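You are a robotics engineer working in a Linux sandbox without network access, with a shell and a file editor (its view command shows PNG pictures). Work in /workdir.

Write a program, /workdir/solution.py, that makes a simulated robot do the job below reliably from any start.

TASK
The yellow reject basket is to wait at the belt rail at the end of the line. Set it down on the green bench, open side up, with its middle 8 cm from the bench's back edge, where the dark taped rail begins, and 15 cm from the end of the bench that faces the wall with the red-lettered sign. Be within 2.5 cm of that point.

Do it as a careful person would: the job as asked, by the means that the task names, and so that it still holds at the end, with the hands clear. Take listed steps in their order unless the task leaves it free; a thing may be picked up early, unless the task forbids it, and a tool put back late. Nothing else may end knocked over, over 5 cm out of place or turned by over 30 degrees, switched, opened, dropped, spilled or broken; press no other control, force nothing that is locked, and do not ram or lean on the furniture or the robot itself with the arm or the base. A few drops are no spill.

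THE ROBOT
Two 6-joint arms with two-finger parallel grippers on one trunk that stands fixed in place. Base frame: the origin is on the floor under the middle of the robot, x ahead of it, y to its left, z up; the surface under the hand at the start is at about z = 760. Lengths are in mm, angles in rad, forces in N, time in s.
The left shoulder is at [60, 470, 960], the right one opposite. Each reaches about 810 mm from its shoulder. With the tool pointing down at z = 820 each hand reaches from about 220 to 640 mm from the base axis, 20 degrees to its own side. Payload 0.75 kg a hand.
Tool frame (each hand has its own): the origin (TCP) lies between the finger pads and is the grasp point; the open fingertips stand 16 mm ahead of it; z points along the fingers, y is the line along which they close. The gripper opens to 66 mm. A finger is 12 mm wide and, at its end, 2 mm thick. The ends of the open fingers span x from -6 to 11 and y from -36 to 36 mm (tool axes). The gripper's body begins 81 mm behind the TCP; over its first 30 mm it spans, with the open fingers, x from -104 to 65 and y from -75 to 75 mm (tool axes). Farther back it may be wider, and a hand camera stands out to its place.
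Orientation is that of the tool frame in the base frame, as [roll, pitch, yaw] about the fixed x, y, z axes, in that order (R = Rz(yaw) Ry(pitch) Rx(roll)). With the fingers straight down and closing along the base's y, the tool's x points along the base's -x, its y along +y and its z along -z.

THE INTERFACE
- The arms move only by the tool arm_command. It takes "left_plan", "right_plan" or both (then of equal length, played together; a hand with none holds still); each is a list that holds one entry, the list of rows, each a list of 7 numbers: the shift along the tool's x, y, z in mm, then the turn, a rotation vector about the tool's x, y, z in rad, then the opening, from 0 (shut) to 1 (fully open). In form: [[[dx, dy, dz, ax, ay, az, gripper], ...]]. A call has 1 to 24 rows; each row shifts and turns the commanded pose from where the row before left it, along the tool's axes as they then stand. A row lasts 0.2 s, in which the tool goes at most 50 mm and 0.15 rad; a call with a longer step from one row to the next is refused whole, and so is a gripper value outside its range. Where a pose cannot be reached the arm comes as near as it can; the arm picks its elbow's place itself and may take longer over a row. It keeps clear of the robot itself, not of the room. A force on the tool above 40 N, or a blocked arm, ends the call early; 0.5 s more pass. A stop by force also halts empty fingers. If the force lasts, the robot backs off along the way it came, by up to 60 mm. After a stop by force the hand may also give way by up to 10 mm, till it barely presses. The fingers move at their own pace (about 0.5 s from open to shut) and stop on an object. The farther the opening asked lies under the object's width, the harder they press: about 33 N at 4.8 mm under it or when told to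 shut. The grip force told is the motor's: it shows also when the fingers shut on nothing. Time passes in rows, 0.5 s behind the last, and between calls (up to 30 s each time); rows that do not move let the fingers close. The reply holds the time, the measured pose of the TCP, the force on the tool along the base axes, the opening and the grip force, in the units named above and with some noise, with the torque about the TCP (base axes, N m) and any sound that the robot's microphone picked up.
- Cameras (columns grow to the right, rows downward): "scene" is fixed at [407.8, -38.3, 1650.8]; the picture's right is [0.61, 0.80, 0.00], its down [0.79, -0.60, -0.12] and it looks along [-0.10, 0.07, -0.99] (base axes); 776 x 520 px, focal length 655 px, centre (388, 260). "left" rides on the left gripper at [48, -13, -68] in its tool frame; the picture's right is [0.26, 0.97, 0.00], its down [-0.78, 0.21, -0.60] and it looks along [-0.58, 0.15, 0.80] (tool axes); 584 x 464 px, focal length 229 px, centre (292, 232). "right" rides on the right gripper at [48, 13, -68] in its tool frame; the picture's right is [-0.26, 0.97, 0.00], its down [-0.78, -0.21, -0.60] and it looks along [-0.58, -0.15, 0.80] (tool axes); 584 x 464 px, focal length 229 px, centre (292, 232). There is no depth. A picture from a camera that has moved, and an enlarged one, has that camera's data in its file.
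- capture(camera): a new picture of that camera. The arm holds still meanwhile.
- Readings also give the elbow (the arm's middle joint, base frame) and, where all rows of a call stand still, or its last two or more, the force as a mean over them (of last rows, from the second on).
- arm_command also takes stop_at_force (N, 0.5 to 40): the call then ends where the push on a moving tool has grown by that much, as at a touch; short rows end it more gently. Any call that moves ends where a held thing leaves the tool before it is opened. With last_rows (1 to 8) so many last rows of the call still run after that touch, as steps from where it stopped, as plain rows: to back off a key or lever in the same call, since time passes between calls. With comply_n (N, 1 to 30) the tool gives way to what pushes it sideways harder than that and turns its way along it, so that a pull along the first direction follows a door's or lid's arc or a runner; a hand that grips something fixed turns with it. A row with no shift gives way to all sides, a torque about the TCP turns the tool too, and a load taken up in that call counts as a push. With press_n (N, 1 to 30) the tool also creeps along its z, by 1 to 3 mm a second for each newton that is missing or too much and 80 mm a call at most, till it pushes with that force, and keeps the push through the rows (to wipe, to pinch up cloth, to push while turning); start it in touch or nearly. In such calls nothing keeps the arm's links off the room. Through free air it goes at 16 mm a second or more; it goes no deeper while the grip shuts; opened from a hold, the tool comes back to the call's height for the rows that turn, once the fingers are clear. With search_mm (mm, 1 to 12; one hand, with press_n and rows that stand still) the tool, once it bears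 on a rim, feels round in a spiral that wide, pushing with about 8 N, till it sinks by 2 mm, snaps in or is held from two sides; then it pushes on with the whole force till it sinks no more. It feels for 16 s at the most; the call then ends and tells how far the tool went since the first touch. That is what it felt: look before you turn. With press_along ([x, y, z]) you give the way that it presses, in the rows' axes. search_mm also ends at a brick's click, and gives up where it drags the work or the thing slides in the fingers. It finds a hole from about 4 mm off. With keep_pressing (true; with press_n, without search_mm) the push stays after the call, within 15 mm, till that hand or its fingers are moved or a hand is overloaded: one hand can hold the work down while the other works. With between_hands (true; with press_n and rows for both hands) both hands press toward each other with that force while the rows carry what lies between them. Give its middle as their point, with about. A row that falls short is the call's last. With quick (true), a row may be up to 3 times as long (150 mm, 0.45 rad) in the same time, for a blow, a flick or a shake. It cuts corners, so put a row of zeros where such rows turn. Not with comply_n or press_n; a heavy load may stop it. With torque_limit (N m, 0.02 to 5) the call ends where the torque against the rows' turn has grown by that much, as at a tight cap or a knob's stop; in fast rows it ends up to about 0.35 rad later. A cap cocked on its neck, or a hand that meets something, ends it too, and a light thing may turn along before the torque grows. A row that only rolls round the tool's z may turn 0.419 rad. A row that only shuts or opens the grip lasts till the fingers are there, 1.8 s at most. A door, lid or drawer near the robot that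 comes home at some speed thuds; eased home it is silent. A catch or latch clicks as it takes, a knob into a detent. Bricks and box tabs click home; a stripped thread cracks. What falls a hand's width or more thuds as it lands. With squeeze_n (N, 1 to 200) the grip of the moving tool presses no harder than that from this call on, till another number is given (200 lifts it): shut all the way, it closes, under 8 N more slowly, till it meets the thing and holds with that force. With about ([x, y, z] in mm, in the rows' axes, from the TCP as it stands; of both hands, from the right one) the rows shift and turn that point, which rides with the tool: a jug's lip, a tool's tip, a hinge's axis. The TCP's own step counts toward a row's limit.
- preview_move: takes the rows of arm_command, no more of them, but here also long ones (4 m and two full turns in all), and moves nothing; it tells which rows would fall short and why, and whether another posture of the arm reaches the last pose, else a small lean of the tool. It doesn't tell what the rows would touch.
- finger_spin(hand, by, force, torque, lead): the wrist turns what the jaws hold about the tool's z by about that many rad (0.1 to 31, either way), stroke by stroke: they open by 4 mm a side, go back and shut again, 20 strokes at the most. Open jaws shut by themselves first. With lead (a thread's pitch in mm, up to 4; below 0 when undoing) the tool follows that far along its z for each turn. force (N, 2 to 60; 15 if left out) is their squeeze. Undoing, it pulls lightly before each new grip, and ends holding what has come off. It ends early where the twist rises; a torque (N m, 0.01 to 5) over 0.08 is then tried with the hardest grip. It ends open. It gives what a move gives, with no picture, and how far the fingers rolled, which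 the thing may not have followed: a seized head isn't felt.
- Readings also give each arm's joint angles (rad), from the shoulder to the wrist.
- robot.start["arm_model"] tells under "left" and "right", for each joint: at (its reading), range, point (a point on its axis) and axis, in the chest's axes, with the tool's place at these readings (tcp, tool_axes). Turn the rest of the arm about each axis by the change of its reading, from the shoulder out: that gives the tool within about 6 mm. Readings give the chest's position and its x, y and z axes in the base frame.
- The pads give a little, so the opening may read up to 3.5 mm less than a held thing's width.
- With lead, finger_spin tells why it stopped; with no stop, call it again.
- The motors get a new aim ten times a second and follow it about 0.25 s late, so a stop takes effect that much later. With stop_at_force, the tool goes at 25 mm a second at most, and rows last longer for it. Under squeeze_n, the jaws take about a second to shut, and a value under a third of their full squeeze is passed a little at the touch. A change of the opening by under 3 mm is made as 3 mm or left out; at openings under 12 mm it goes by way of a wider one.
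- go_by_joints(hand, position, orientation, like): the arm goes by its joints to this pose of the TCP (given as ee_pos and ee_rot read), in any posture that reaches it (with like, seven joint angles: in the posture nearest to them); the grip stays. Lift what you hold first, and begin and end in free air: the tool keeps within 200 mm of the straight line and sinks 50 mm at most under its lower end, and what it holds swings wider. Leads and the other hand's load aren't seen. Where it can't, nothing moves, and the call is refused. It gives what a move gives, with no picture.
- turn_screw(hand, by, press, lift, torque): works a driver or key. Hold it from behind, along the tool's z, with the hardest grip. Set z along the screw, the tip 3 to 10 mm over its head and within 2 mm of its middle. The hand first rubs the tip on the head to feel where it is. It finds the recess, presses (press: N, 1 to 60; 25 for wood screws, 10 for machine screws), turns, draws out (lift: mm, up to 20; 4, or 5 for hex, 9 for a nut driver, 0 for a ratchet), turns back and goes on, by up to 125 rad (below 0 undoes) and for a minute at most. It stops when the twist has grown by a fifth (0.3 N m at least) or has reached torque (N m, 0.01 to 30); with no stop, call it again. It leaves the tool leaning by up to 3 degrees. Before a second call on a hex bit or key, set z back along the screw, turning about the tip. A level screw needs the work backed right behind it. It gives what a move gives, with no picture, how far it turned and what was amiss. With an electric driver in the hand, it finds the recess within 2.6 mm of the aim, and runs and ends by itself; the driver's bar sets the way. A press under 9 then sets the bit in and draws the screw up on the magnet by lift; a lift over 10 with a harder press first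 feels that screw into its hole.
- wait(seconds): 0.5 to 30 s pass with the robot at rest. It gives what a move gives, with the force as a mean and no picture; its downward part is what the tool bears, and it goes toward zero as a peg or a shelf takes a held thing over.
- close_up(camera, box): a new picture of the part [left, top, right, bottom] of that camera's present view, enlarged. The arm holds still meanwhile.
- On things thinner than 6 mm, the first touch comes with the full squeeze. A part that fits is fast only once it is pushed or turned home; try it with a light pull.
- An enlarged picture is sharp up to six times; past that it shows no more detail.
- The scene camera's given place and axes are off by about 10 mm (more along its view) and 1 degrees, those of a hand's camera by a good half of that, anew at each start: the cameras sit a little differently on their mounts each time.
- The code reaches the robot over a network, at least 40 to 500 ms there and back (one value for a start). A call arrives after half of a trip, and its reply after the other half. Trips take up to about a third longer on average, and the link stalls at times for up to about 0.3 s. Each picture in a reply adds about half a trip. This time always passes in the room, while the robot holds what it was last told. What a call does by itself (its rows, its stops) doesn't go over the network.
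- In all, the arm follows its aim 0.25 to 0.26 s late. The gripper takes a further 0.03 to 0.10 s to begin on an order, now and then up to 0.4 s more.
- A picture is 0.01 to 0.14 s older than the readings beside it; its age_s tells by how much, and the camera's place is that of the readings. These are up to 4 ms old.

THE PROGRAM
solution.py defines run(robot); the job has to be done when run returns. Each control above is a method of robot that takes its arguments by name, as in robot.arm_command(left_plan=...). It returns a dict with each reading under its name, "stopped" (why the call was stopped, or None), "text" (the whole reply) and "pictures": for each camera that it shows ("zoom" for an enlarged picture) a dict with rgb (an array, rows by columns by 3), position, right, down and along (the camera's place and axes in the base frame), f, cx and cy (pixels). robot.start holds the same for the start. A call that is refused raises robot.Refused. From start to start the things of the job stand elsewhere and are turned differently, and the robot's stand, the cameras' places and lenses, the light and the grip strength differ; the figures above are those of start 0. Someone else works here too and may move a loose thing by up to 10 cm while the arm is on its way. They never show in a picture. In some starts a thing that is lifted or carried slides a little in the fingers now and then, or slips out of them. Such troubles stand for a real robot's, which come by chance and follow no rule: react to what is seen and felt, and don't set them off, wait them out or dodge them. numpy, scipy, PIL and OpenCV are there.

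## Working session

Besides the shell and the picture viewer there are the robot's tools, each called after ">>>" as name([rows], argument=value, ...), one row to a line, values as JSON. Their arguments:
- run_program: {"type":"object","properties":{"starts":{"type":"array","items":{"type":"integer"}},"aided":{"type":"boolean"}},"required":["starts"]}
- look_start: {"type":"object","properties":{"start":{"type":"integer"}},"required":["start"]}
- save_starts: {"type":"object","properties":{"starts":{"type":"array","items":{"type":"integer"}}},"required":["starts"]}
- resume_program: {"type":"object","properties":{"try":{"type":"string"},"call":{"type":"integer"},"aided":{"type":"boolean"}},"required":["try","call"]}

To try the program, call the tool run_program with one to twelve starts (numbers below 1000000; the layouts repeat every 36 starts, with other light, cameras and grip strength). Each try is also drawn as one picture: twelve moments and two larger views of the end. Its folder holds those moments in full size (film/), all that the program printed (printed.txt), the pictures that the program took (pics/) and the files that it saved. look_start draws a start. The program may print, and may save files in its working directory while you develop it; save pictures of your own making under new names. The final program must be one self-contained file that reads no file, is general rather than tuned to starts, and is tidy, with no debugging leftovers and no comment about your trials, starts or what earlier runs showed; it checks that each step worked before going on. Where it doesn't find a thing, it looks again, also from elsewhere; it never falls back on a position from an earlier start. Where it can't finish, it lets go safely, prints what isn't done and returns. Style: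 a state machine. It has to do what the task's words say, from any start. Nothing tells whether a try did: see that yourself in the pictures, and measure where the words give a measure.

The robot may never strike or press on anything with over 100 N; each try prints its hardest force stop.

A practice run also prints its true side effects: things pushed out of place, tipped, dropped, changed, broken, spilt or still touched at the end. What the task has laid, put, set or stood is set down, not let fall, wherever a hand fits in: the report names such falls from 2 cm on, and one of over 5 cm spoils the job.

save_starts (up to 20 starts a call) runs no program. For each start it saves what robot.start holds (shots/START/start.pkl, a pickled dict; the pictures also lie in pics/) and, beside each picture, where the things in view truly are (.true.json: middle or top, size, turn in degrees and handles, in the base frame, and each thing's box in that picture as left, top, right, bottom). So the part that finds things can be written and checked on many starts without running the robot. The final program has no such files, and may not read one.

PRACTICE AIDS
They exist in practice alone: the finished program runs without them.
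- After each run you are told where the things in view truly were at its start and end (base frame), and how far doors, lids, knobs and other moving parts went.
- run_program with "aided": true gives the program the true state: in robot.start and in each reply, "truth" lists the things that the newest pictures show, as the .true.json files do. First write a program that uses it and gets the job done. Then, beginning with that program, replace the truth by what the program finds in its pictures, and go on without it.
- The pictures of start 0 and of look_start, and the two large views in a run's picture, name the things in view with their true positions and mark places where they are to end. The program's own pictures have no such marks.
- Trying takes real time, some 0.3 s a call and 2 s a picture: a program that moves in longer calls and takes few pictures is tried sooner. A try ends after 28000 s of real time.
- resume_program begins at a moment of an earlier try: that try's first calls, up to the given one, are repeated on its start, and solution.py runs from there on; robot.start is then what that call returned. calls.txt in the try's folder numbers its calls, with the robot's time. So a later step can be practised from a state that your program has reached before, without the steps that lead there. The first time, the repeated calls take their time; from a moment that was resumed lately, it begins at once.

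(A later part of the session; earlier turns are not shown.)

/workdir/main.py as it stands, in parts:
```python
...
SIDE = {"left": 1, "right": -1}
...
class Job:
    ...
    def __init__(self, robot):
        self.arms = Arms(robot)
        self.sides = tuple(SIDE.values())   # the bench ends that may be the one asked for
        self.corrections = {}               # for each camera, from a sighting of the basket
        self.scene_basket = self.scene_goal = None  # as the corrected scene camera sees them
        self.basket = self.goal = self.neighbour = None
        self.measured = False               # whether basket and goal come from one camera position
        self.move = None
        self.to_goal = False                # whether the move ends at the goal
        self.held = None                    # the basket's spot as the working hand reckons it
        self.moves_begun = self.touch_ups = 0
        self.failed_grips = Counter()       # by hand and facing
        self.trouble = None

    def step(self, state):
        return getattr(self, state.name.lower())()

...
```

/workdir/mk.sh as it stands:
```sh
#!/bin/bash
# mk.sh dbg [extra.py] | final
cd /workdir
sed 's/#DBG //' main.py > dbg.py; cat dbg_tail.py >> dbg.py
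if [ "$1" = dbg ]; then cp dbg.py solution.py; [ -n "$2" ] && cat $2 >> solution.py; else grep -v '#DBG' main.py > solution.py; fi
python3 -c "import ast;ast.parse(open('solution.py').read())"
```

```bash
cd /workdir && python3 - <<'E'
s=open('main.py').read()
a=s.index("        self.sides = tuple(SIDE.values())"); b=s.index("    def step(self, state):")
s=s[:a]+'''        self.sides = tuple(SIDE.values())           # the bench ends that may be the one asked for
        self.corrections = {}                       # for each camera, from a sighting of the basket
        self.scene_basket = self.scene_goal = None  # as the corrected scene camera sees them
        self.basket = self.goal = self.neighbour = None
        self.measured = False                       # whether basket and goal come from one camera position
        self.move = None
        self.to_goal = False                        # whether the move ends at the goal
        self.held = None                            # the basket's spot as the working hand reckons it
        self.moves_begun = self.touch_ups = 0
        self.failed_grips = Counter()               # by hand and facing
        self.trouble = None

'''+s[b:]
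open('main.py','w').write(s)
E
./mk.sh final; python3 -m pyflakes solution.py; awk 'length>120' solution.py; sed -n 1,55p solution.py; sed -n '/^class Arms/,/^class State/p' solution.py; sed -n '/    def search/,/    def grip_failed/p' solution.py
```

```text
"""Sets the yellow reject basket down by the belt rail, at the bench end that faces the red-lettered sign.

The basket is pinched by a long wall, carried just clear of the bench and turned to lie along the rail,
so that its whole foot stands on the bench. Where no hand reaches both basket and goal, one hand
first sets it down in the middle for the other. After each move the result is measured in a picture.
"""
from collections import Counter
from dataclasses import dataclass, replace
from enum import Enum, auto
from itertools import product
from typing import NamedTuple

import cv2
import numpy as np
from scipy.ndimage import binary_fill_holes, map_coordinates
from scipy.optimize import least_squares
from scipy.spatial.transform import Rotation

# Lengths are in mm, angles in rad, forces in N; places are in the robot's base frame.

# The job.
BENCH_Z = 760.0
FROM_RAIL, FROM_END = 80.0, 150.0
WANTED_MISS, FAIR_MISS, ALLOWED_MISS = 12.0, 18.0, 25.0
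WANTED_SKEW = 0.2

# The basket's outline at its foot and at its rim: height, half length, half width, corner radius.
FOOT = np.array([0.0, 100.0, 54.0, 15.0])
RIM = np.array([55.0, 117.5, 71.5, 26.5])
WALL_SLOPE = np.radians(18)
GRIP_ASIDE, GRIP_HEIGHT = 60.5, 38.0

# The robot.
HANDS = ("left", "right")
SIDE = {"left": 1, "right": -1}
SHOULDER = {hand: np.array([60.0, 470.0 * SIDE[hand], 960.0]) for hand in HANDS}
WRIST_TO_TCP = 200.0
LEAST_REACH, EASY_REACH, FULL_REACH = 170.0, 550.0, 590.0
ROLL_LIMIT = 2.8
FINGER_ROOM = 55.0
SAG, JOINT_PLAY = 8.0, 26.0
MAX_ROWS = 24
UP = np.array([0.0, 0.0, 1.0])

# The handling. Speeds are in mm a row, openings are shares of the full one.
FAST, STEADY, SLOW = 35.0, 18.0, 10.0
WIDE, STRADDLE, SHUT = 1.0, 0.6, 0.0
HELD_GAP = (0.8, 18.0)
TOUCH, SET_DOWN_PUSH = 26.0, 6.0
CARRY_LIFT, ALIGN_LIFT = 25.0, 10.0
LANE_FROM_RAIL = 160.0
HOVER = 70.0
LOOKOUT_RANGE = 250.0
MAX_MOVES = 10

class Arms:
    """Moves the arms, and keeps the newest readings and the commanded poses, which the soft joints trail."""

    def __init__(self, robot):
        self.robot = robot
        self.readings = robot.start
        self.aim = {hand: self.pose(hand) for hand in HANDS}
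        self.opening = dict.fromkeys(HANDS, WIDE)
        self.gains = {name: make_view(robot.start["pictures"][name], name, robot.start).colour_gains()
                      for name in ("scene", *HANDS)}

    def pose(self, hand):
        return tool_pose(self.readings, hand)

    def holds(self, hand):
        return self.opening[hand] == SHUT and HELD_GAP[0] < self.readings[hand + "_finger_gap"] < HELD_GAP[1]

    def look(self, camera):
        picture = self.robot.capture(camera=camera)["pictures"][camera]
        return make_view(picture, camera, self.readings).balanced(self.gains[camera])

    def send(self, hand, steps, **options):
        """Plays the steps; False if they were stopped."""
        rows = [[*map(float, step), self.opening[hand]] for step in steps]
        for first in range(0, len(rows), MAX_ROWS):
            self.readings = self.robot.arm_command(**{hand + "_plan": [rows[first:first + MAX_ROWS]]}, **options)
            if self.readings["stopped"]:
                self.aim[hand] = self.pose(hand)
                return False
        return True

    def set_fingers(self, hand, opening):
        self.opening[hand] = opening
        self.send(hand, np.zeros((4, 6)))

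    def follow(self, hand, poses, speed, **options):
        """Commands straight lines through the poses; False if the arm was stopped."""
        steps = []
        for start, end in zip([self.aim[hand], *poses], poses):
            shift = end.position - start.position
            twist = Rotation.from_matrix(start.axes.T @ end.axes).as_rotvec()
            count = int(max(np.linalg.norm(shift), 250 * np.linalg.norm(twist)) / speed) + 1
            for done in np.arange(count) / count:
                axes = start.axes @ Rotation.from_rotvec(done * twist).as_matrix()
                steps.append(np.concatenate([shift @ axes, twist]) / count)
        self.aim[hand] = poses[-1]
        return self.send(hand, steps, **options)

    def miss(self, hand, pose):
        return np.linalg.norm(pose.position - self.pose(hand).position)

    def lag(self, hand):
        return self.aim[hand].position - self.pose(hand).position

    def settle(self, hand, pose, within=3.0, **options):
        """Moves the command on by what the reading lacks, unless the hand is held back; gives the distance left."""
        first_lag = self.lag(hand)
        for _ in range(4):
            now, aim = self.pose(hand), self.aim[hand]
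            lack, twist = pose.position - now.position, pose.axes @ now.axes.T
            held_back = np.linalg.norm(self.lag(hand) - first_lag) > JOINT_PLAY
            if held_back or max(np.linalg.norm(lack), 100 * Rotation.from_matrix(twist).magnitude()) < within:
                break
            self.follow(hand, [Pose(aim.position + lack, twist @ aim.axes)], SLOW, **options)
        return self.miss(hand, pose)

    def press_down(self, hand):
        """Lets the hand sink till something bears it; gives how far it sank."""
        before = self.pose(hand)
        self.send(hand, np.zeros((15, 6)), press_n=SET_DOWN_PUSH, press_along=(-UP @ before.axes).tolist())
        self.aim[hand] = self.pose(hand)
        return before.position[2] - self.pose(hand).position[2]

    def swing(self, hand, pose):
        """Takes the hand through free air in an arc round its shoulder; False if it didn't get there."""
        def about_shoulder(p):
            wrist = p.wrist - SHOULDER[hand]
            return np.array([bearing(wrist), np.hypot(*wrist[:2]), wrist[2]]), turn("z", -bearing(wrist)) @ p.axes

        (start, start_axes), (end, end_axes) = about_shoulder(self.aim[hand]), about_shoulder(pose)
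        twist = Rotation.from_matrix(start_axes.T @ end_axes).as_rotvec()
        arc = []
        for done in np.linspace(0.25, 1, 4):
            angle, out, height = start + done * (end - start)
            axes = turn("z", angle) @ start_axes @ Rotation.from_rotvec(done * twist).as_matrix()
            arc.append(from_wrist(SHOULDER[hand] + at_height(out * heading(angle), height), axes))
        return self.follow(hand, arc, FAST) and self.settle(hand, pose, within=25.0) < 25.0

    def reset_aim(self, hand, pose):
        """Commands a pose close by outright, since stops and pressing shift the command by unknown amounts."""
        self.readings = self.robot.go_by_joints(hand=hand, position=pose.raised(SAG).position.tolist(),
                                                orientation=Rotation.from_matrix(pose.axes).as_euler("xyz").tolist(),
                                                like=self.readings[hand + "_joint angles"])
        self.aim[hand] = self.pose(hand) if self.readings["stopped"] else pose

    def park(self):
        """Swings both arms out to the sides, clear of the work and of the scene camera's view."""
        for hand in HANDS:
            if self.miss(hand, park_pose(hand)) > 25.0:
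                self.opening[hand] = WIDE
                if self.swing(hand, park_pose(hand)):
                    self.reset_aim(hand, park_pose(hand))
        return all(self.miss(hand, park_pose(hand)) < 50.0 for hand in HANDS)


# ---------------------------------------------------------------- the job

class State(Enum):
    def search(self):
        """Looks with the hand cameras for what the scene camera doesn't show."""
        working = None
        for xy in self.lookouts():
            hand = "left" if xy[1] > 0 else "right"
            if hand != working:
                self.arms.park()
                working = hand
            self.arms.swing(hand, overlook_pose(hand, xy))
            view = self.arms.look(hand)
            sighting = find_basket(view, self.basket)
            basket_seen = sighting and np.linalg.norm(sighting.spot.xy - xy) < LOOKOUT_RANGE
            if basket_seen:
                view = view.corrected(sighting.correction)
                self.basket, self.neighbour = sighting.spot, find_neighbour(view)
            goal = self.goal_in(view)
            goal_seen = goal and np.linalg.norm(goal.xy - xy) < LOOKOUT_RANGE
            if goal_seen:
                self.goal = goal
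            self.measured = bool(basket_seen and goal_seen)
            if self.knows_enough():
                break
        self.arms.park()
        if not self.basket:
            return self.fail("no upright yellow basket was found on the bench")
        if not self.goal:
            return self.fail("the rail and the bench's end weren't found")
        return State.PLAN

    def easiest_move(self, target, reach, clashes):
        """The easiest move to the target, with a liking for grips that haven't failed; None if there is none."""
        moves = [move for move in possible_moves(self.basket, target, self.goal)
                 if np.isfinite(move.effort(reach)) and move.clashes(self.neighbour) <= clashes]
        return min(moves, key=lambda move: move.effort(reach) + 80 * self.failed_grips[move.hand, move.facing],
                   default=None)

    def targets(self):
        """Where the basket may go next, best first, and how far the arm may stretch for that."""
        # A goal that is only roughly known is first approached as far as the lane, for a closer look.
        final = self.goal if self.measured else Spot(in_lane(self.goal.xy, self.goal), self.goal.yaw)
        relay = Spot(in_lane(np.array([self.goal.xy[0], 0.0]), self.goal), self.goal.yaw + np.pi / 2)
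        yield final, EASY_REACH
        if self.basket.distance(relay) > 40 or abs(self.basket.skew(relay)) > 0.3:
            yield relay, FULL_REACH
        yield final, FULL_REACH
        step_clear = 55 * heading(bearing(self.goal.xy - self.basket.xy))
        yield Spot(in_lane(self.basket.xy + step_clear, self.goal), self.basket.yaw), FULL_REACH

    def plan(self):
        """Ends the job if the basket is in place, else picks the next move."""
        miss = self.basket.distance(self.goal)
        last_chance = self.moves_begun >= MAX_MOVES
        wanted_miss = WANTED_MISS if self.touch_ups < 2 else FAIR_MISS
        neat = miss < wanted_miss and abs(self.basket.skew(self.goal)) < WANTED_SKEW
        if self.measured and (neat or (last_chance and miss < ALLOWED_MISS)):
            print(f"Done: the basket stands {miss:.0f} mm from its goal.")
            return State.DONE
        if last_chance:
            return self.fail(f"it is about {miss:.0f} mm off after {MAX_MOVES} attempts")
        self.moves_begun += 1
        self.touch_ups += miss < ALLOWED_MISS
        for clashes, (target, reach) in product((0, 1), self.targets()):
            self.move = self.easiest_move(target, reach, clashes)
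            if self.move:
                self.to_goal = target is self.goal
                return State.APPROACH
        return self.fail("the basket or its goal is out of reach")
    def grip_failed(self, then):
python3.13: No module named pyflakes
```

>>> run_program(starts=[108,109,110,111,112,113,114,115,116,117,118,119])

```text
start 108: the program ran to its end; ended at 166 s after 84 calls; force stops 0; side effects: none; picture: runs/025_start108/film.png
truly, at the start (base frame, mm): yellow reject basket middle [445.0, 182.0, 790.0], turned -90.0 degrees; long green bench middle [374.0, 2199.0, 745.0], turned -90.0 degrees
truly, at the end (base frame, mm): yellow reject basket middle [472.0, -140.0, 790.0], turned -179.0 degrees; long green bench middle [374.0, 2199.0, 745.0], turned -90.0 degrees
Done: the basket stands 9 mm from its goal.

start 109: the program ran to its end; ended at 123 s after 65 calls; force stops 0; side effects: none; picture: runs/025_start109/film.png
truly, at the start (base frame, mm): yellow reject basket middle [404.0, 380.0, 790.0], turned -90.0 degrees; long green bench middle [374.0, 2249.0, 745.0], turned -90.0 degrees; wide red basket middle [370.0, 708.0, 791.0], turned -90.0 degrees
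truly, at the end (base frame, mm): yellow reject basket middle [469.0, -103.0, 790.0], turned -180.0 degrees; long green bench middle [374.0, 2249.0, 745.0], turned -90.0 degrees; wide red basket middle [370.0, 708.0, 791.0], turned -90.0 degrees
Done: the basket stands 2 mm from its goal.

start 110: the program ran to its end; ended at 109 s after 68 calls; force stops 0; side effects: none; picture: runs/025_start110/film.png
truly, at the start (base frame, mm): yellow reject basket middle [379.0, 239.0, 790.0], turned -90.0 degrees; long green bench middle [374.0, 2199.0, 745.0], turned -90.0 degrees; wide red basket middle [370.0, 573.0, 791.0], turned -90.0 degrees
truly, at the end (base frame, mm): yellow reject basket middle [467.0, -147.0, 790.0], turned 179.0 degrees; long green bench middle [374.0, 2199.0, 745.0], turned -90.0 degrees; wide red basket middle [370.0, 573.0, 791.0], turned -90.0 degrees
Done: the basket stands 2 mm from its goal.

start 111: the program ran to its end; ended at 184 s after 99 calls; force stops 0; side effects: none; picture: runs/025_start111/film.png
truly, at the start (base frame, mm): yellow reject basket middle [334.0, 139.0, 790.0], turned -90.0 degrees; long green bench middle [374.0, 2099.0, 745.0], turned -90.0 degrees; wide red basket middle [370.0, 360.0, 791.0], turned -90.0 degrees
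truly, at the end (base frame, mm): yellow reject basket middle [468.0, -247.0, 790.0], turned 180.0 degrees; long green bench middle [374.0, 2099.0, 745.0], turned -90.0 degrees; wide red basket middle [370.0, 360.0, 791.0], turned -90.0 degrees
Done: the basket stands 4 mm from its goal.

start 112: the program ran to its end; ended at 121 s after 75 calls; force stops 0; side effects: none; picture: runs/025_start112/film.png
truly, at the start (base frame, mm): yellow reject basket middle [402.0, 175.0, 790.0], turned -90.0 degrees; long green bench middle [374.0, 2199.0, 745.0], turned -90.0 degrees; wide red basket middle [409.0, 500.0, 791.0], turned -90.0 degrees
truly, at the end (base frame, mm): yellow reject basket middle [471.0, -149.0, 790.0], turned 179.0 degrees; long green bench middle [374.0, 2199.0, 745.0], turned -90.0 degrees; wide red basket middle [409.0, 500.0, 791.0], turned -90.0 degrees
Done: the basket stands 5 mm from its goal.

start 113: the program ran to its end; ended at 110 s after 65 calls; force stops 0; side effects: none; picture: runs/025_start113/film.png
truly, at the start (base frame, mm): yellow reject basket middle [422.0, 92.0, 790.0], turned -90.0 degrees; long green bench middle [374.0, 2149.0, 745.0], turned -90.0 degrees; wide red basket middle [370.0, 405.0, 791.0], turned -90.0 degrees
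truly, at the end (base frame, mm): yellow reject basket middle [473.0, -193.0, 790.0], turned 179.0 degrees; long green bench middle [374.0, 2149.0, 745.0], turned -90.0 degrees; wide red basket middle [370.0, 405.0, 791.0], turned -90.0 degrees
Done: the basket stands 7 mm from its goal.

start 114: the program ran to its end; ended at 123 s after 69 calls; force stops 0; side effects: none; picture: runs/025_start114/film.png
truly, at the start (base frame, mm): yellow reject basket middle [343.0, 256.0, 790.0], turned -90.0 degrees; long green bench middle [374.0, 2149.0, 745.0], turned -90.0 degrees
truly, at the end (base frame, mm): yellow reject basket middle [466.0, -195.0, 790.0], turned 0.0 degrees; long green bench middle [374.0, 2149.0, 745.0], turned -90.0 degrees; wide red basket middle [413.0, 450.0, 791.0], turned -90.0 degrees
Done: the basket stands 0 mm from its goal.

start 115: the program ran to its end; ended at 112 s after 66 calls; force stops 0; side effects: none; picture: runs/025_start115/film.png
truly, at the start (base frame, mm): yellow reject basket middle [340.0, 129.0, 790.0], turned -90.0 degrees; long green bench middle [424.0, 2149.0, 745.0], turned -90.0 degrees
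truly, at the end (base frame, mm): yellow reject basket middle [506.0, -191.0, 790.0], turned -179.0 degrees; long green bench middle [424.0, 2149.0, 745.0], turned -90.0 degrees; wide red basket middle [420.0, 536.0, 791.0], turned -90.0 degrees
Done: the basket stands 11 mm from its goal.

start 116: the program ran to its end; ended at 158 s after 82 calls; force stops 0; side effects: none; picture: runs/025_start116/film.png
truly, at the start (base frame, mm): yellow reject basket middle [437.0, 137.0, 790.0], turned -90.0 degrees; long green bench middle [424.0, 2199.0, 745.0], turned -90.0 degrees
truly, at the end (base frame, mm): yellow reject basket middle [520.0, -142.0, 790.0], turned -180.0 degrees; long green bench middle [424.0, 2199.0, 745.0], turned -90.0 degrees; wide red basket middle [366.0, 500.0, 791.0], turned -90.0 degrees
Done: the basket stands 6 mm from its goal.

start 117: the program ran to its end; ended at 68 s after 42 calls; force stops 0; side effects: none; picture: runs/025_start117/film.png
truly, at the start (base frame, mm): yellow reject basket middle [399.0, -11.0, 790.0], turned -90.0 degrees; long green bench middle [374.0, 2149.0, 745.0], turned -90.0 degrees; wide red basket middle [370.0, 318.0, 791.0], turned -90.0 degrees
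truly, at the end (base frame, mm): yellow reject basket middle [469.0, -192.0, 790.0], turned 179.0 degrees; long green bench middle [374.0, 2149.0, 745.0], turned -90.0 degrees
Done: the basket stands 7 mm from its goal.

start 118: the program ran to its end; ended at 114 s after 72 calls; force stops 0; side effects: none; picture: runs/025_start118/film.png
truly, at the start (base frame, mm): yellow reject basket middle [320.0, 35.0, 790.0], turned -90.0 degrees; long green bench middle [374.0, 2199.0, 745.0], turned -90.0 degrees; wide red basket middle [370.0, 345.0, 791.0], turned -90.0 degrees
truly, at the end (base frame, mm): yellow reject basket middle [473.0, -147.0, 790.0], turned 180.0 degrees; long green bench middle [374.0, 2199.0, 745.0], turned -90.0 degrees; wide red basket middle [370.0, 345.0, 791.0], turned -90.0 degrees
Done: the basket stands 8 mm from its goal.

start 119: the program ran to its end; ended at 192 s after 97 calls; force stops 0; side effects: none; picture: runs/025_start119/film.png
truly, at the start (base frame, mm): yellow reject basket middle [350.0, 123.0, 790.0], turned -90.0 degrees; long green bench middle [424.0, 2199.0, 745.0], turned -90.0 degrees; wide red basket middle [420.0, 425.0, 791.0], turned -90.0 degrees
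truly, at the end (base frame, mm): yellow reject basket middle [518.0, -147.0, 790.0], turned -180.0 degrees; long green bench middle [424.0, 2199.0, 745.0], turned -90.0 degrees; wide red basket middle [420.0, 425.0, 791.0], turned -90.0 degrees
Done: the basket stands 8 mm from its goal.
```

>>> run_program(starts=[120,121,122,123,124,125,126,127,128,129,130,131])

```text
start 120: the program ran to its end; ended at 132 s after 75 calls; force stops 0; side effects: none; picture: runs/026_start120/film.png
truly, at the start (base frame, mm): yellow reject basket middle [511.0, 243.0, 791.0], turned -90.0 degrees; long green bench middle [424.0, 2149.0, 745.0], turned -90.0 degrees; wide red basket middle [506.0, 450.0, 792.0], turned -90.0 degrees
truly, at the end (base frame, mm): yellow reject basket middle [518.0, -203.0, 790.0], turned 180.0 degrees; long green bench middle [424.0, 2149.0, 745.0], turned -90.0 degrees; wide red basket middle [506.0, 450.0, 792.0], turned -90.0 degrees
Done: the basket stands 2 mm from its goal.

start 121: the program ran to its end; ended at 127 s after 67 calls; force stops 0; side effects: none; picture: runs/026_start121/film.png
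truly, at the start (base frame, mm): yellow reject basket middle [318.0, 172.0, 790.0], turned -90.0 degrees; long green bench middle [374.0, 2099.0, 745.0], turned -90.0 degrees; wide red basket middle [370.0, 368.0, 791.0], turned -90.0 degrees
truly, at the end (base frame, mm): yellow reject basket middle [468.0, -246.0, 790.0], turned -2.0 degrees; long green bench middle [374.0, 2099.0, 745.0], turned -90.0 degrees; wide red basket middle [370.0, 368.0, 791.0], turned -90.0 degrees
Done: the basket stands 4 mm from its goal.

start 122: the program ran to its end; ended at 111 s after 67 calls; force stops 0; side effects: none; picture: runs/026_start122/film.png
truly, at the start (base frame, mm): yellow reject basket middle [449.0, 346.0, 790.0], turned -90.0 degrees; long green bench middle [374.0, 2199.0, 745.0], turned -90.0 degrees; wide red basket middle [370.0, 614.0, 791.0], turned -90.0 degrees
truly, at the end (base frame, mm): yellow reject basket middle [468.0, -148.0, 790.0], turned 180.0 degrees; long green bench middle [374.0, 2199.0, 745.0], turned -90.0 degrees; wide red basket middle [370.0, 614.0, 791.0], turned -90.0 degrees
Done: the basket stands 2 mm from its goal.

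start 123: the program ran to its end; ended at 111 s after 63 calls; force stops 0; side effects: none; picture: runs/026_start123/film.png
truly, at the start (base frame, mm): yellow reject basket middle [462.0, 390.0, 791.0], turned -90.0 degrees; long green bench middle [374.0, 2199.0, 745.0], turned -90.0 degrees
truly, at the end (base frame, mm): yellow reject basket middle [468.0, -149.0, 790.0], turned 179.0 degrees; long green bench middle [374.0, 2199.0, 745.0], turned -90.0 degrees; wide red basket middle [370.0, 700.0, 791.0], turned -90.0 degrees
Done: the basket stands 1 mm from its goal.

start 124: the program ran to its end; ended at 128 s after 67 calls; force stops 0; side effects: none; picture: runs/026_start124/film.png
truly, at the start (base frame, mm): yellow reject basket middle [318.0, 187.0, 790.0], turned -90.0 degrees; long green bench middle [374.0, 2299.0, 745.0], turned -90.0 degrees
truly, at the end (base frame, mm): yellow reject basket middle [470.0, -45.0, 790.0], turned 180.0 degrees; long green bench middle [374.0, 2299.0, 745.0], turned -90.0 degrees; wide red basket middle [316.0, 600.0, 791.0], turned -90.0 degrees
Done: the basket stands 7 mm from its goal.

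start 125: the program ran to its end; ended at 131 s after 76 calls; force stops 0; side effects: none; picture: runs/026_start125/film.png
truly, at the start (base frame, mm): yellow reject basket middle [348.0, 204.0, 790.0], turned -90.0 degrees; long green bench middle [374.0, 2199.0, 745.0], turned -90.0 degrees; wide red basket middle [370.0, 411.0, 791.0], turned -90.0 degrees
truly, at the end (base frame, mm): yellow reject basket middle [472.0, -151.0, 790.0], turned 180.0 degrees; long green bench middle [374.0, 2199.0, 745.0], turned -90.0 degrees; wide red basket middle [370.0, 411.0, 791.0], turned -90.0 degrees
Done: the basket stands 6 mm from its goal.

start 126: the program ran to its end; ended at 158 s after 79 calls; force stops 0; side effects: none; picture: runs/026_start126/film.png
truly, at the start (base frame, mm): yellow reject basket middle [417.0, 276.0, 790.0], turned -90.0 degrees; long green bench middle [374.0, 2199.0, 745.0], turned -90.0 degrees; wide red basket middle [452.0, 500.0, 792.0], turned -90.0 degrees
truly, at the end (base frame, mm): yellow reject basket middle [469.0, -135.0, 790.0], turned -180.0 degrees; long green bench middle [374.0, 2199.0, 745.0], turned -90.0 degrees; wide red basket middle [452.0, 500.0, 792.0], turned -90.0 degrees
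Done: the basket stands 9 mm from its goal.

start 127: the program ran to its end; ended at 146 s after 81 calls; force stops 0; side effects: none; picture: runs/026_start127/film.png
truly, at the start (base frame, mm): yellow reject basket middle [404.0, 215.0, 790.0], turned -90.0 degrees; long green bench middle [374.0, 2249.0, 745.0], turned -90.0 degrees
truly, at the end (base frame, mm): yellow reject basket middle [474.0, -95.0, 790.0], turned 179.0 degrees; long green bench middle [374.0, 2249.0, 745.0], turned -90.0 degrees; wide red basket middle [370.0, 651.0, 791.0], turned -90.0 degrees
Done: the basket stands 10 mm from its goal.

start 128: the program ran to its end; ended at 84 s after 40 calls; force stops 0; side effects: none; picture: runs/026_start128/film.png
truly, at the start (base frame, mm): yellow reject basket middle [348.0, -60.0, 790.0], turned -90.0 degrees; long green bench middle [424.0, 2149.0, 745.0], turned -90.0 degrees; wide red basket middle [420.0, 259.0, 791.0], turned -90.0 degrees
truly, at the end (base frame, mm): yellow reject basket middle [516.0, -195.0, 790.0], turned 180.0 degrees; long green bench middle [424.0, 2149.0, 745.0], turned -90.0 degrees
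Done: the basket stands 6 mm from its goal.

start 129: the program ran to its end; ended at 71 s after 38 calls; force stops 0; side effects: none; picture: runs/026_start129/film.png
truly, at the start (base frame, mm): yellow reject basket middle [450.0, -96.0, 790.0], turned -90.0 degrees; long green bench middle [424.0, 2149.0, 745.0], turned -90.0 degrees; wide red basket middle [420.0, 273.0, 791.0], turned -90.0 degrees
truly, at the end (base frame, mm): yellow reject basket middle [520.0, -196.0, 790.0], turned -180.0 degrees; long green bench middle [424.0, 2149.0, 745.0], turned -90.0 degrees
Done: the basket stands 4 mm from its goal.

start 130: the program ran to its end; ended at 129 s after 79 calls; force stops 0; side effects: none; picture: runs/026_start130/film.png
truly, at the start (base frame, mm): yellow reject basket middle [421.0, 304.0, 790.0], turned -90.0 degrees; long green bench middle [424.0, 2149.0, 745.0], turned -90.0 degrees
truly, at the end (base frame, mm): yellow reject basket middle [520.0, -200.0, 790.0], turned 180.0 degrees; long green bench middle [424.0, 2149.0, 745.0], turned -90.0 degrees; wide red basket middle [420.0, 635.0, 791.0], turned -90.0 degrees
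Done: the basket stands 3 mm from its goal.

start 131: the program ran to its end; ended at 137 s after 75 calls; force stops 0; side effects: none; picture: runs/026_start131/film.png
truly, at the start (base frame, mm): yellow reject basket middle [443.0, 113.0, 790.0], turned -90.0 degrees; long green bench middle [374.0, 1999.0, 745.0], turned -90.0 degrees
truly, at the end (base frame, mm): yellow reject basket middle [470.0, -354.0, 790.0], turned 178.0 degrees; long green bench middle [374.0, 1999.0, 745.0], turned -90.0 degrees; wide red basket middle [370.0, 483.0, 791.0], turned -90.0 degrees
Done: the basket stands 3 mm from its goal.
```

```bash
cd /workdir && ls && wc -l solution.py && md5sum solution.py
```

```text
a.txt
col.py
common.py
dbg.py
dbg_tail.py
exp_head.py
main.py
main_v1.py
mk.sh
mont.py
ortho.py
pics
runs
sd.py
shots
solution.py
start0
t_basket.py
t_cast.py
t_goal.py
t_held.py
t_hue.py
t_model.py
t_plan.py
t_s2.py
t_sign.py
t_sign2.py
t_stress.py
tab.py
vis.py
vw.py
why.py
x_lag.py
x_nogoal.py
x_noscene.py
x_sign.py
x_slip.py
857 solution.py
64df56891a6a7c565a60fe0f8c50631c  solution.py
```

>>> run_program(starts=[132,133,134,135,136,137,138,139,140,141,142,143])

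```text
start 132: the program ran to its end; ended at 131 s after 79 calls; force stops 0; side effects: none; picture: runs/027_start132/film.png
truly, at the start (base frame, mm): yellow reject basket middle [446.0, 260.0, 790.0], turned -90.0 degrees; long green bench middle [374.0, 2099.0, 745.0], turned -90.0 degrees; wide red basket middle [370.0, 522.0, 791.0], turned -90.0 degrees
truly, at the end (base frame, mm): yellow reject basket middle [468.0, -247.0, 790.0], turned -179.0 degrees; long green bench middle [374.0, 2099.0, 745.0], turned -90.0 degrees; wide red basket middle [370.0, 522.0, 791.0], turned -90.0 degrees
Done: the basket stands 1 mm from its goal.

start 133: the program ran to its end; ended at 107 s after 65 calls; force stops 0; side effects: none; picture: runs/027_start133/film.png
truly, at the start (base frame, mm): yellow reject basket middle [415.0, 196.0, 790.0], turned -90.0 degrees; long green bench middle [374.0, 2199.0, 745.0], turned -90.0 degrees
truly, at the end (base frame, mm): yellow reject basket middle [471.0, -143.0, 790.0], turned 179.0 degrees; long green bench middle [374.0, 2199.0, 745.0], turned -90.0 degrees; wide red basket middle [370.0, 467.0, 791.0], turned -90.0 degrees
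Done: the basket stands 8 mm from its goal.

start 134: the program ran to its end; ended at 163 s after 78 calls; force stops 0; side effects: none; picture: runs/027_start134/film.png
truly, at the start (base frame, mm): yellow reject basket middle [349.0, 299.0, 790.0], turned -90.0 degrees; long green bench middle [374.0, 2199.0, 745.0], turned -90.0 degrees
truly, at the end (base frame, mm): yellow reject basket middle [470.0, -146.0, 790.0], turned 180.0 degrees; long green bench middle [374.0, 2199.0, 745.0], turned -90.0 degrees
Done: the basket stands 6 mm from its goal.

start 135: the program ran to its end; ended at 96 s after 49 calls; force stops 0; side effects: none; picture: runs/027_start135/film.png
truly, at the start (base frame, mm): yellow reject basket middle [320.0, 116.0, 790.0], turned -90.0 degrees; long green bench middle [374.0, 2199.0, 745.0], turned -90.0 degrees; wide red basket middle [370.0, 391.0, 791.0], turned -90.0 degrees
truly, at the end (base frame, mm): yellow reject basket middle [467.0, -157.0, 790.0], turned 180.0 degrees; long green bench middle [374.0, 2199.0, 745.0], turned -90.0 degrees; wide red basket middle [370.0, 391.0, 791.0], turned -90.0 degrees
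Done: the basket stands 4 mm from its goal.

start 136: the program ran to its end; ended at 146 s after 79 calls; force stops 0; side effects: none; picture: runs/027_start136/film.png
truly, at the start (base frame, mm): yellow reject basket middle [446.0, 322.0, 790.0], turned -90.0 degrees; long green bench middle [374.0, 2199.0, 745.0], turned -90.0 degrees; wide red basket middle [370.0, 553.0, 791.0], turned -90.0 degrees
truly, at the end (base frame, mm): yellow reject basket middle [472.0, -146.0, 790.0], turned 0.0 degrees; long green bench middle [374.0, 2199.0, 745.0], turned -90.0 degrees; wide red basket middle [370.0, 553.0, 791.0], turned -90.0 degrees
Done: the basket stands 6 mm from its goal.

start 137: the program ran to its end; ended at 122 s after 72 calls; force stops 0; side effects: none; picture: runs/027_start137/film.png
truly, at the start (base frame, mm): yellow reject basket middle [312.0, 310.0, 790.0], turned -90.0 degrees; long green bench middle [374.0, 2199.0, 745.0], turned -90.0 degrees; wide red basket middle [370.0, 693.0, 791.0], turned -90.0 degrees
truly, at the end (base frame, mm): yellow reject basket middle [469.0, -158.0, 790.0], turned 180.0 degrees; long green bench middle [374.0, 2199.0, 745.0], turned -90.0 degrees; wide red basket middle [370.0, 693.0, 791.0], turned -90.0 degrees
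Done: the basket stands 1 mm from its goal.

start 138: the program ran to its end; ended at 122 s after 68 calls; force stops 0; side effects: none; picture: runs/027_start138/film.png
truly, at the start (base frame, mm): yellow reject basket middle [489.0, 95.0, 790.0], turned -90.0 degrees; long green bench middle [424.0, 2049.0, 745.0], turned -90.0 degrees; wide red basket middle [420.0, 404.0, 791.0], turned -90.0 degrees
truly, at the end (base frame, mm): yellow reject basket middle [527.0, -300.0, 790.0], turned -179.0 degrees; long green bench middle [424.0, 2049.0, 745.0], turned -90.0 degrees; wide red basket middle [420.0, 404.0, 791.0], turned -90.0 degrees
Done: the basket stands 11 mm from its goal.

start 139: the program ran to its end; ended at 141 s after 79 calls; force stops 0; side effects: none; picture: runs/027_start139/film.png
truly, at the start (base frame, mm): yellow reject basket middle [404.0, 188.0, 790.0], turned -90.0 degrees; long green bench middle [374.0, 2199.0, 745.0], turned -90.0 degrees; wide red basket middle [370.0, 384.0, 791.0], turned -90.0 degrees
truly, at the end (base frame, mm): yellow reject basket middle [471.0, -146.0, 790.0], turned 0.0 degrees; long green bench middle [374.0, 2199.0, 745.0], turned -90.0 degrees; wide red basket middle [370.0, 384.0, 791.0], turned -90.0 degrees
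Done: the basket stands 5 mm from its goal.

start 140: the program ran to its end; ended at 65 s after 39 calls; force stops 0; side effects: none; picture: runs/027_start140/film.png
truly, at the start (base frame, mm): yellow reject basket middle [399.0, -26.0, 790.0], turned -90.0 degrees; long green bench middle [374.0, 2199.0, 745.0], turned -90.0 degrees; wide red basket middle [370.0, 350.0, 791.0], turned -90.0 degrees
truly, at the end (base frame, mm): yellow reject basket middle [470.0, -148.0, 790.0], turned 180.0 degrees; long green bench middle [374.0, 2199.0, 745.0], turned -90.0 degrees; wide red basket middle [370.0, 350.0, 791.0], turned -90.0 degrees
Done: the basket stands 7 mm from its goal.

start 141: the program ran to its end; ended at 115 s after 68 calls; force stops 0; side effects: none; picture: runs/027_start141/film.png
truly, at the start (base frame, mm): yellow reject basket middle [382.0, 150.0, 790.0], turned -90.0 degrees; long green bench middle [424.0, 1949.0, 745.0], turned -90.0 degrees
truly, at the end (base frame, mm): yellow reject basket middle [520.0, -407.0, 790.0], turned 179.0 degrees; long green bench middle [424.0, 1949.0, 745.0], turned -90.0 degrees
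Done: the basket stands 6 mm from its goal.

start 142: the program ran to its end; ended at 109 s after 64 calls; force stops 0; side effects: none; picture: runs/027_start142/film.png
truly, at the start (base frame, mm): yellow reject basket middle [448.0, 61.0, 790.0], turned -90.0 degrees; long green bench middle [374.0, 2199.0, 745.0], turned -90.0 degrees
truly, at the end (base frame, mm): yellow reject basket middle [468.0, -148.0, 790.0], turned 179.0 degrees; long green bench middle [374.0, 2199.0, 745.0], turned -90.0 degrees; wide red basket middle [458.0, 500.0, 792.0], turned -90.0 degrees
Done: the basket stands 2 mm from its goal.

start 143: the program ran to its end; ended at 126 s after 75 calls; force stops 0; side effects: none; picture: runs/027_start143/film.png
truly, at the start (base frame, mm): yellow reject basket middle [359.0, 160.0, 790.0], turned -90.0 degrees; long green bench middle [424.0, 2199.0, 745.0], turned -90.0 degrees; wide red basket middle [420.0, 448.0, 791.0], turned -90.0 degrees
truly, at the end (base frame, mm): yellow reject basket middle [518.0, -147.0, 790.0], turned 179.0 degrees; long green bench middle [424.0, 2199.0, 745.0], turned -90.0 degrees; wide red basket middle [420.0, 448.0, 791.0], turned -90.0 degrees
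Done: the basket stands 4 mm from its goal.
```

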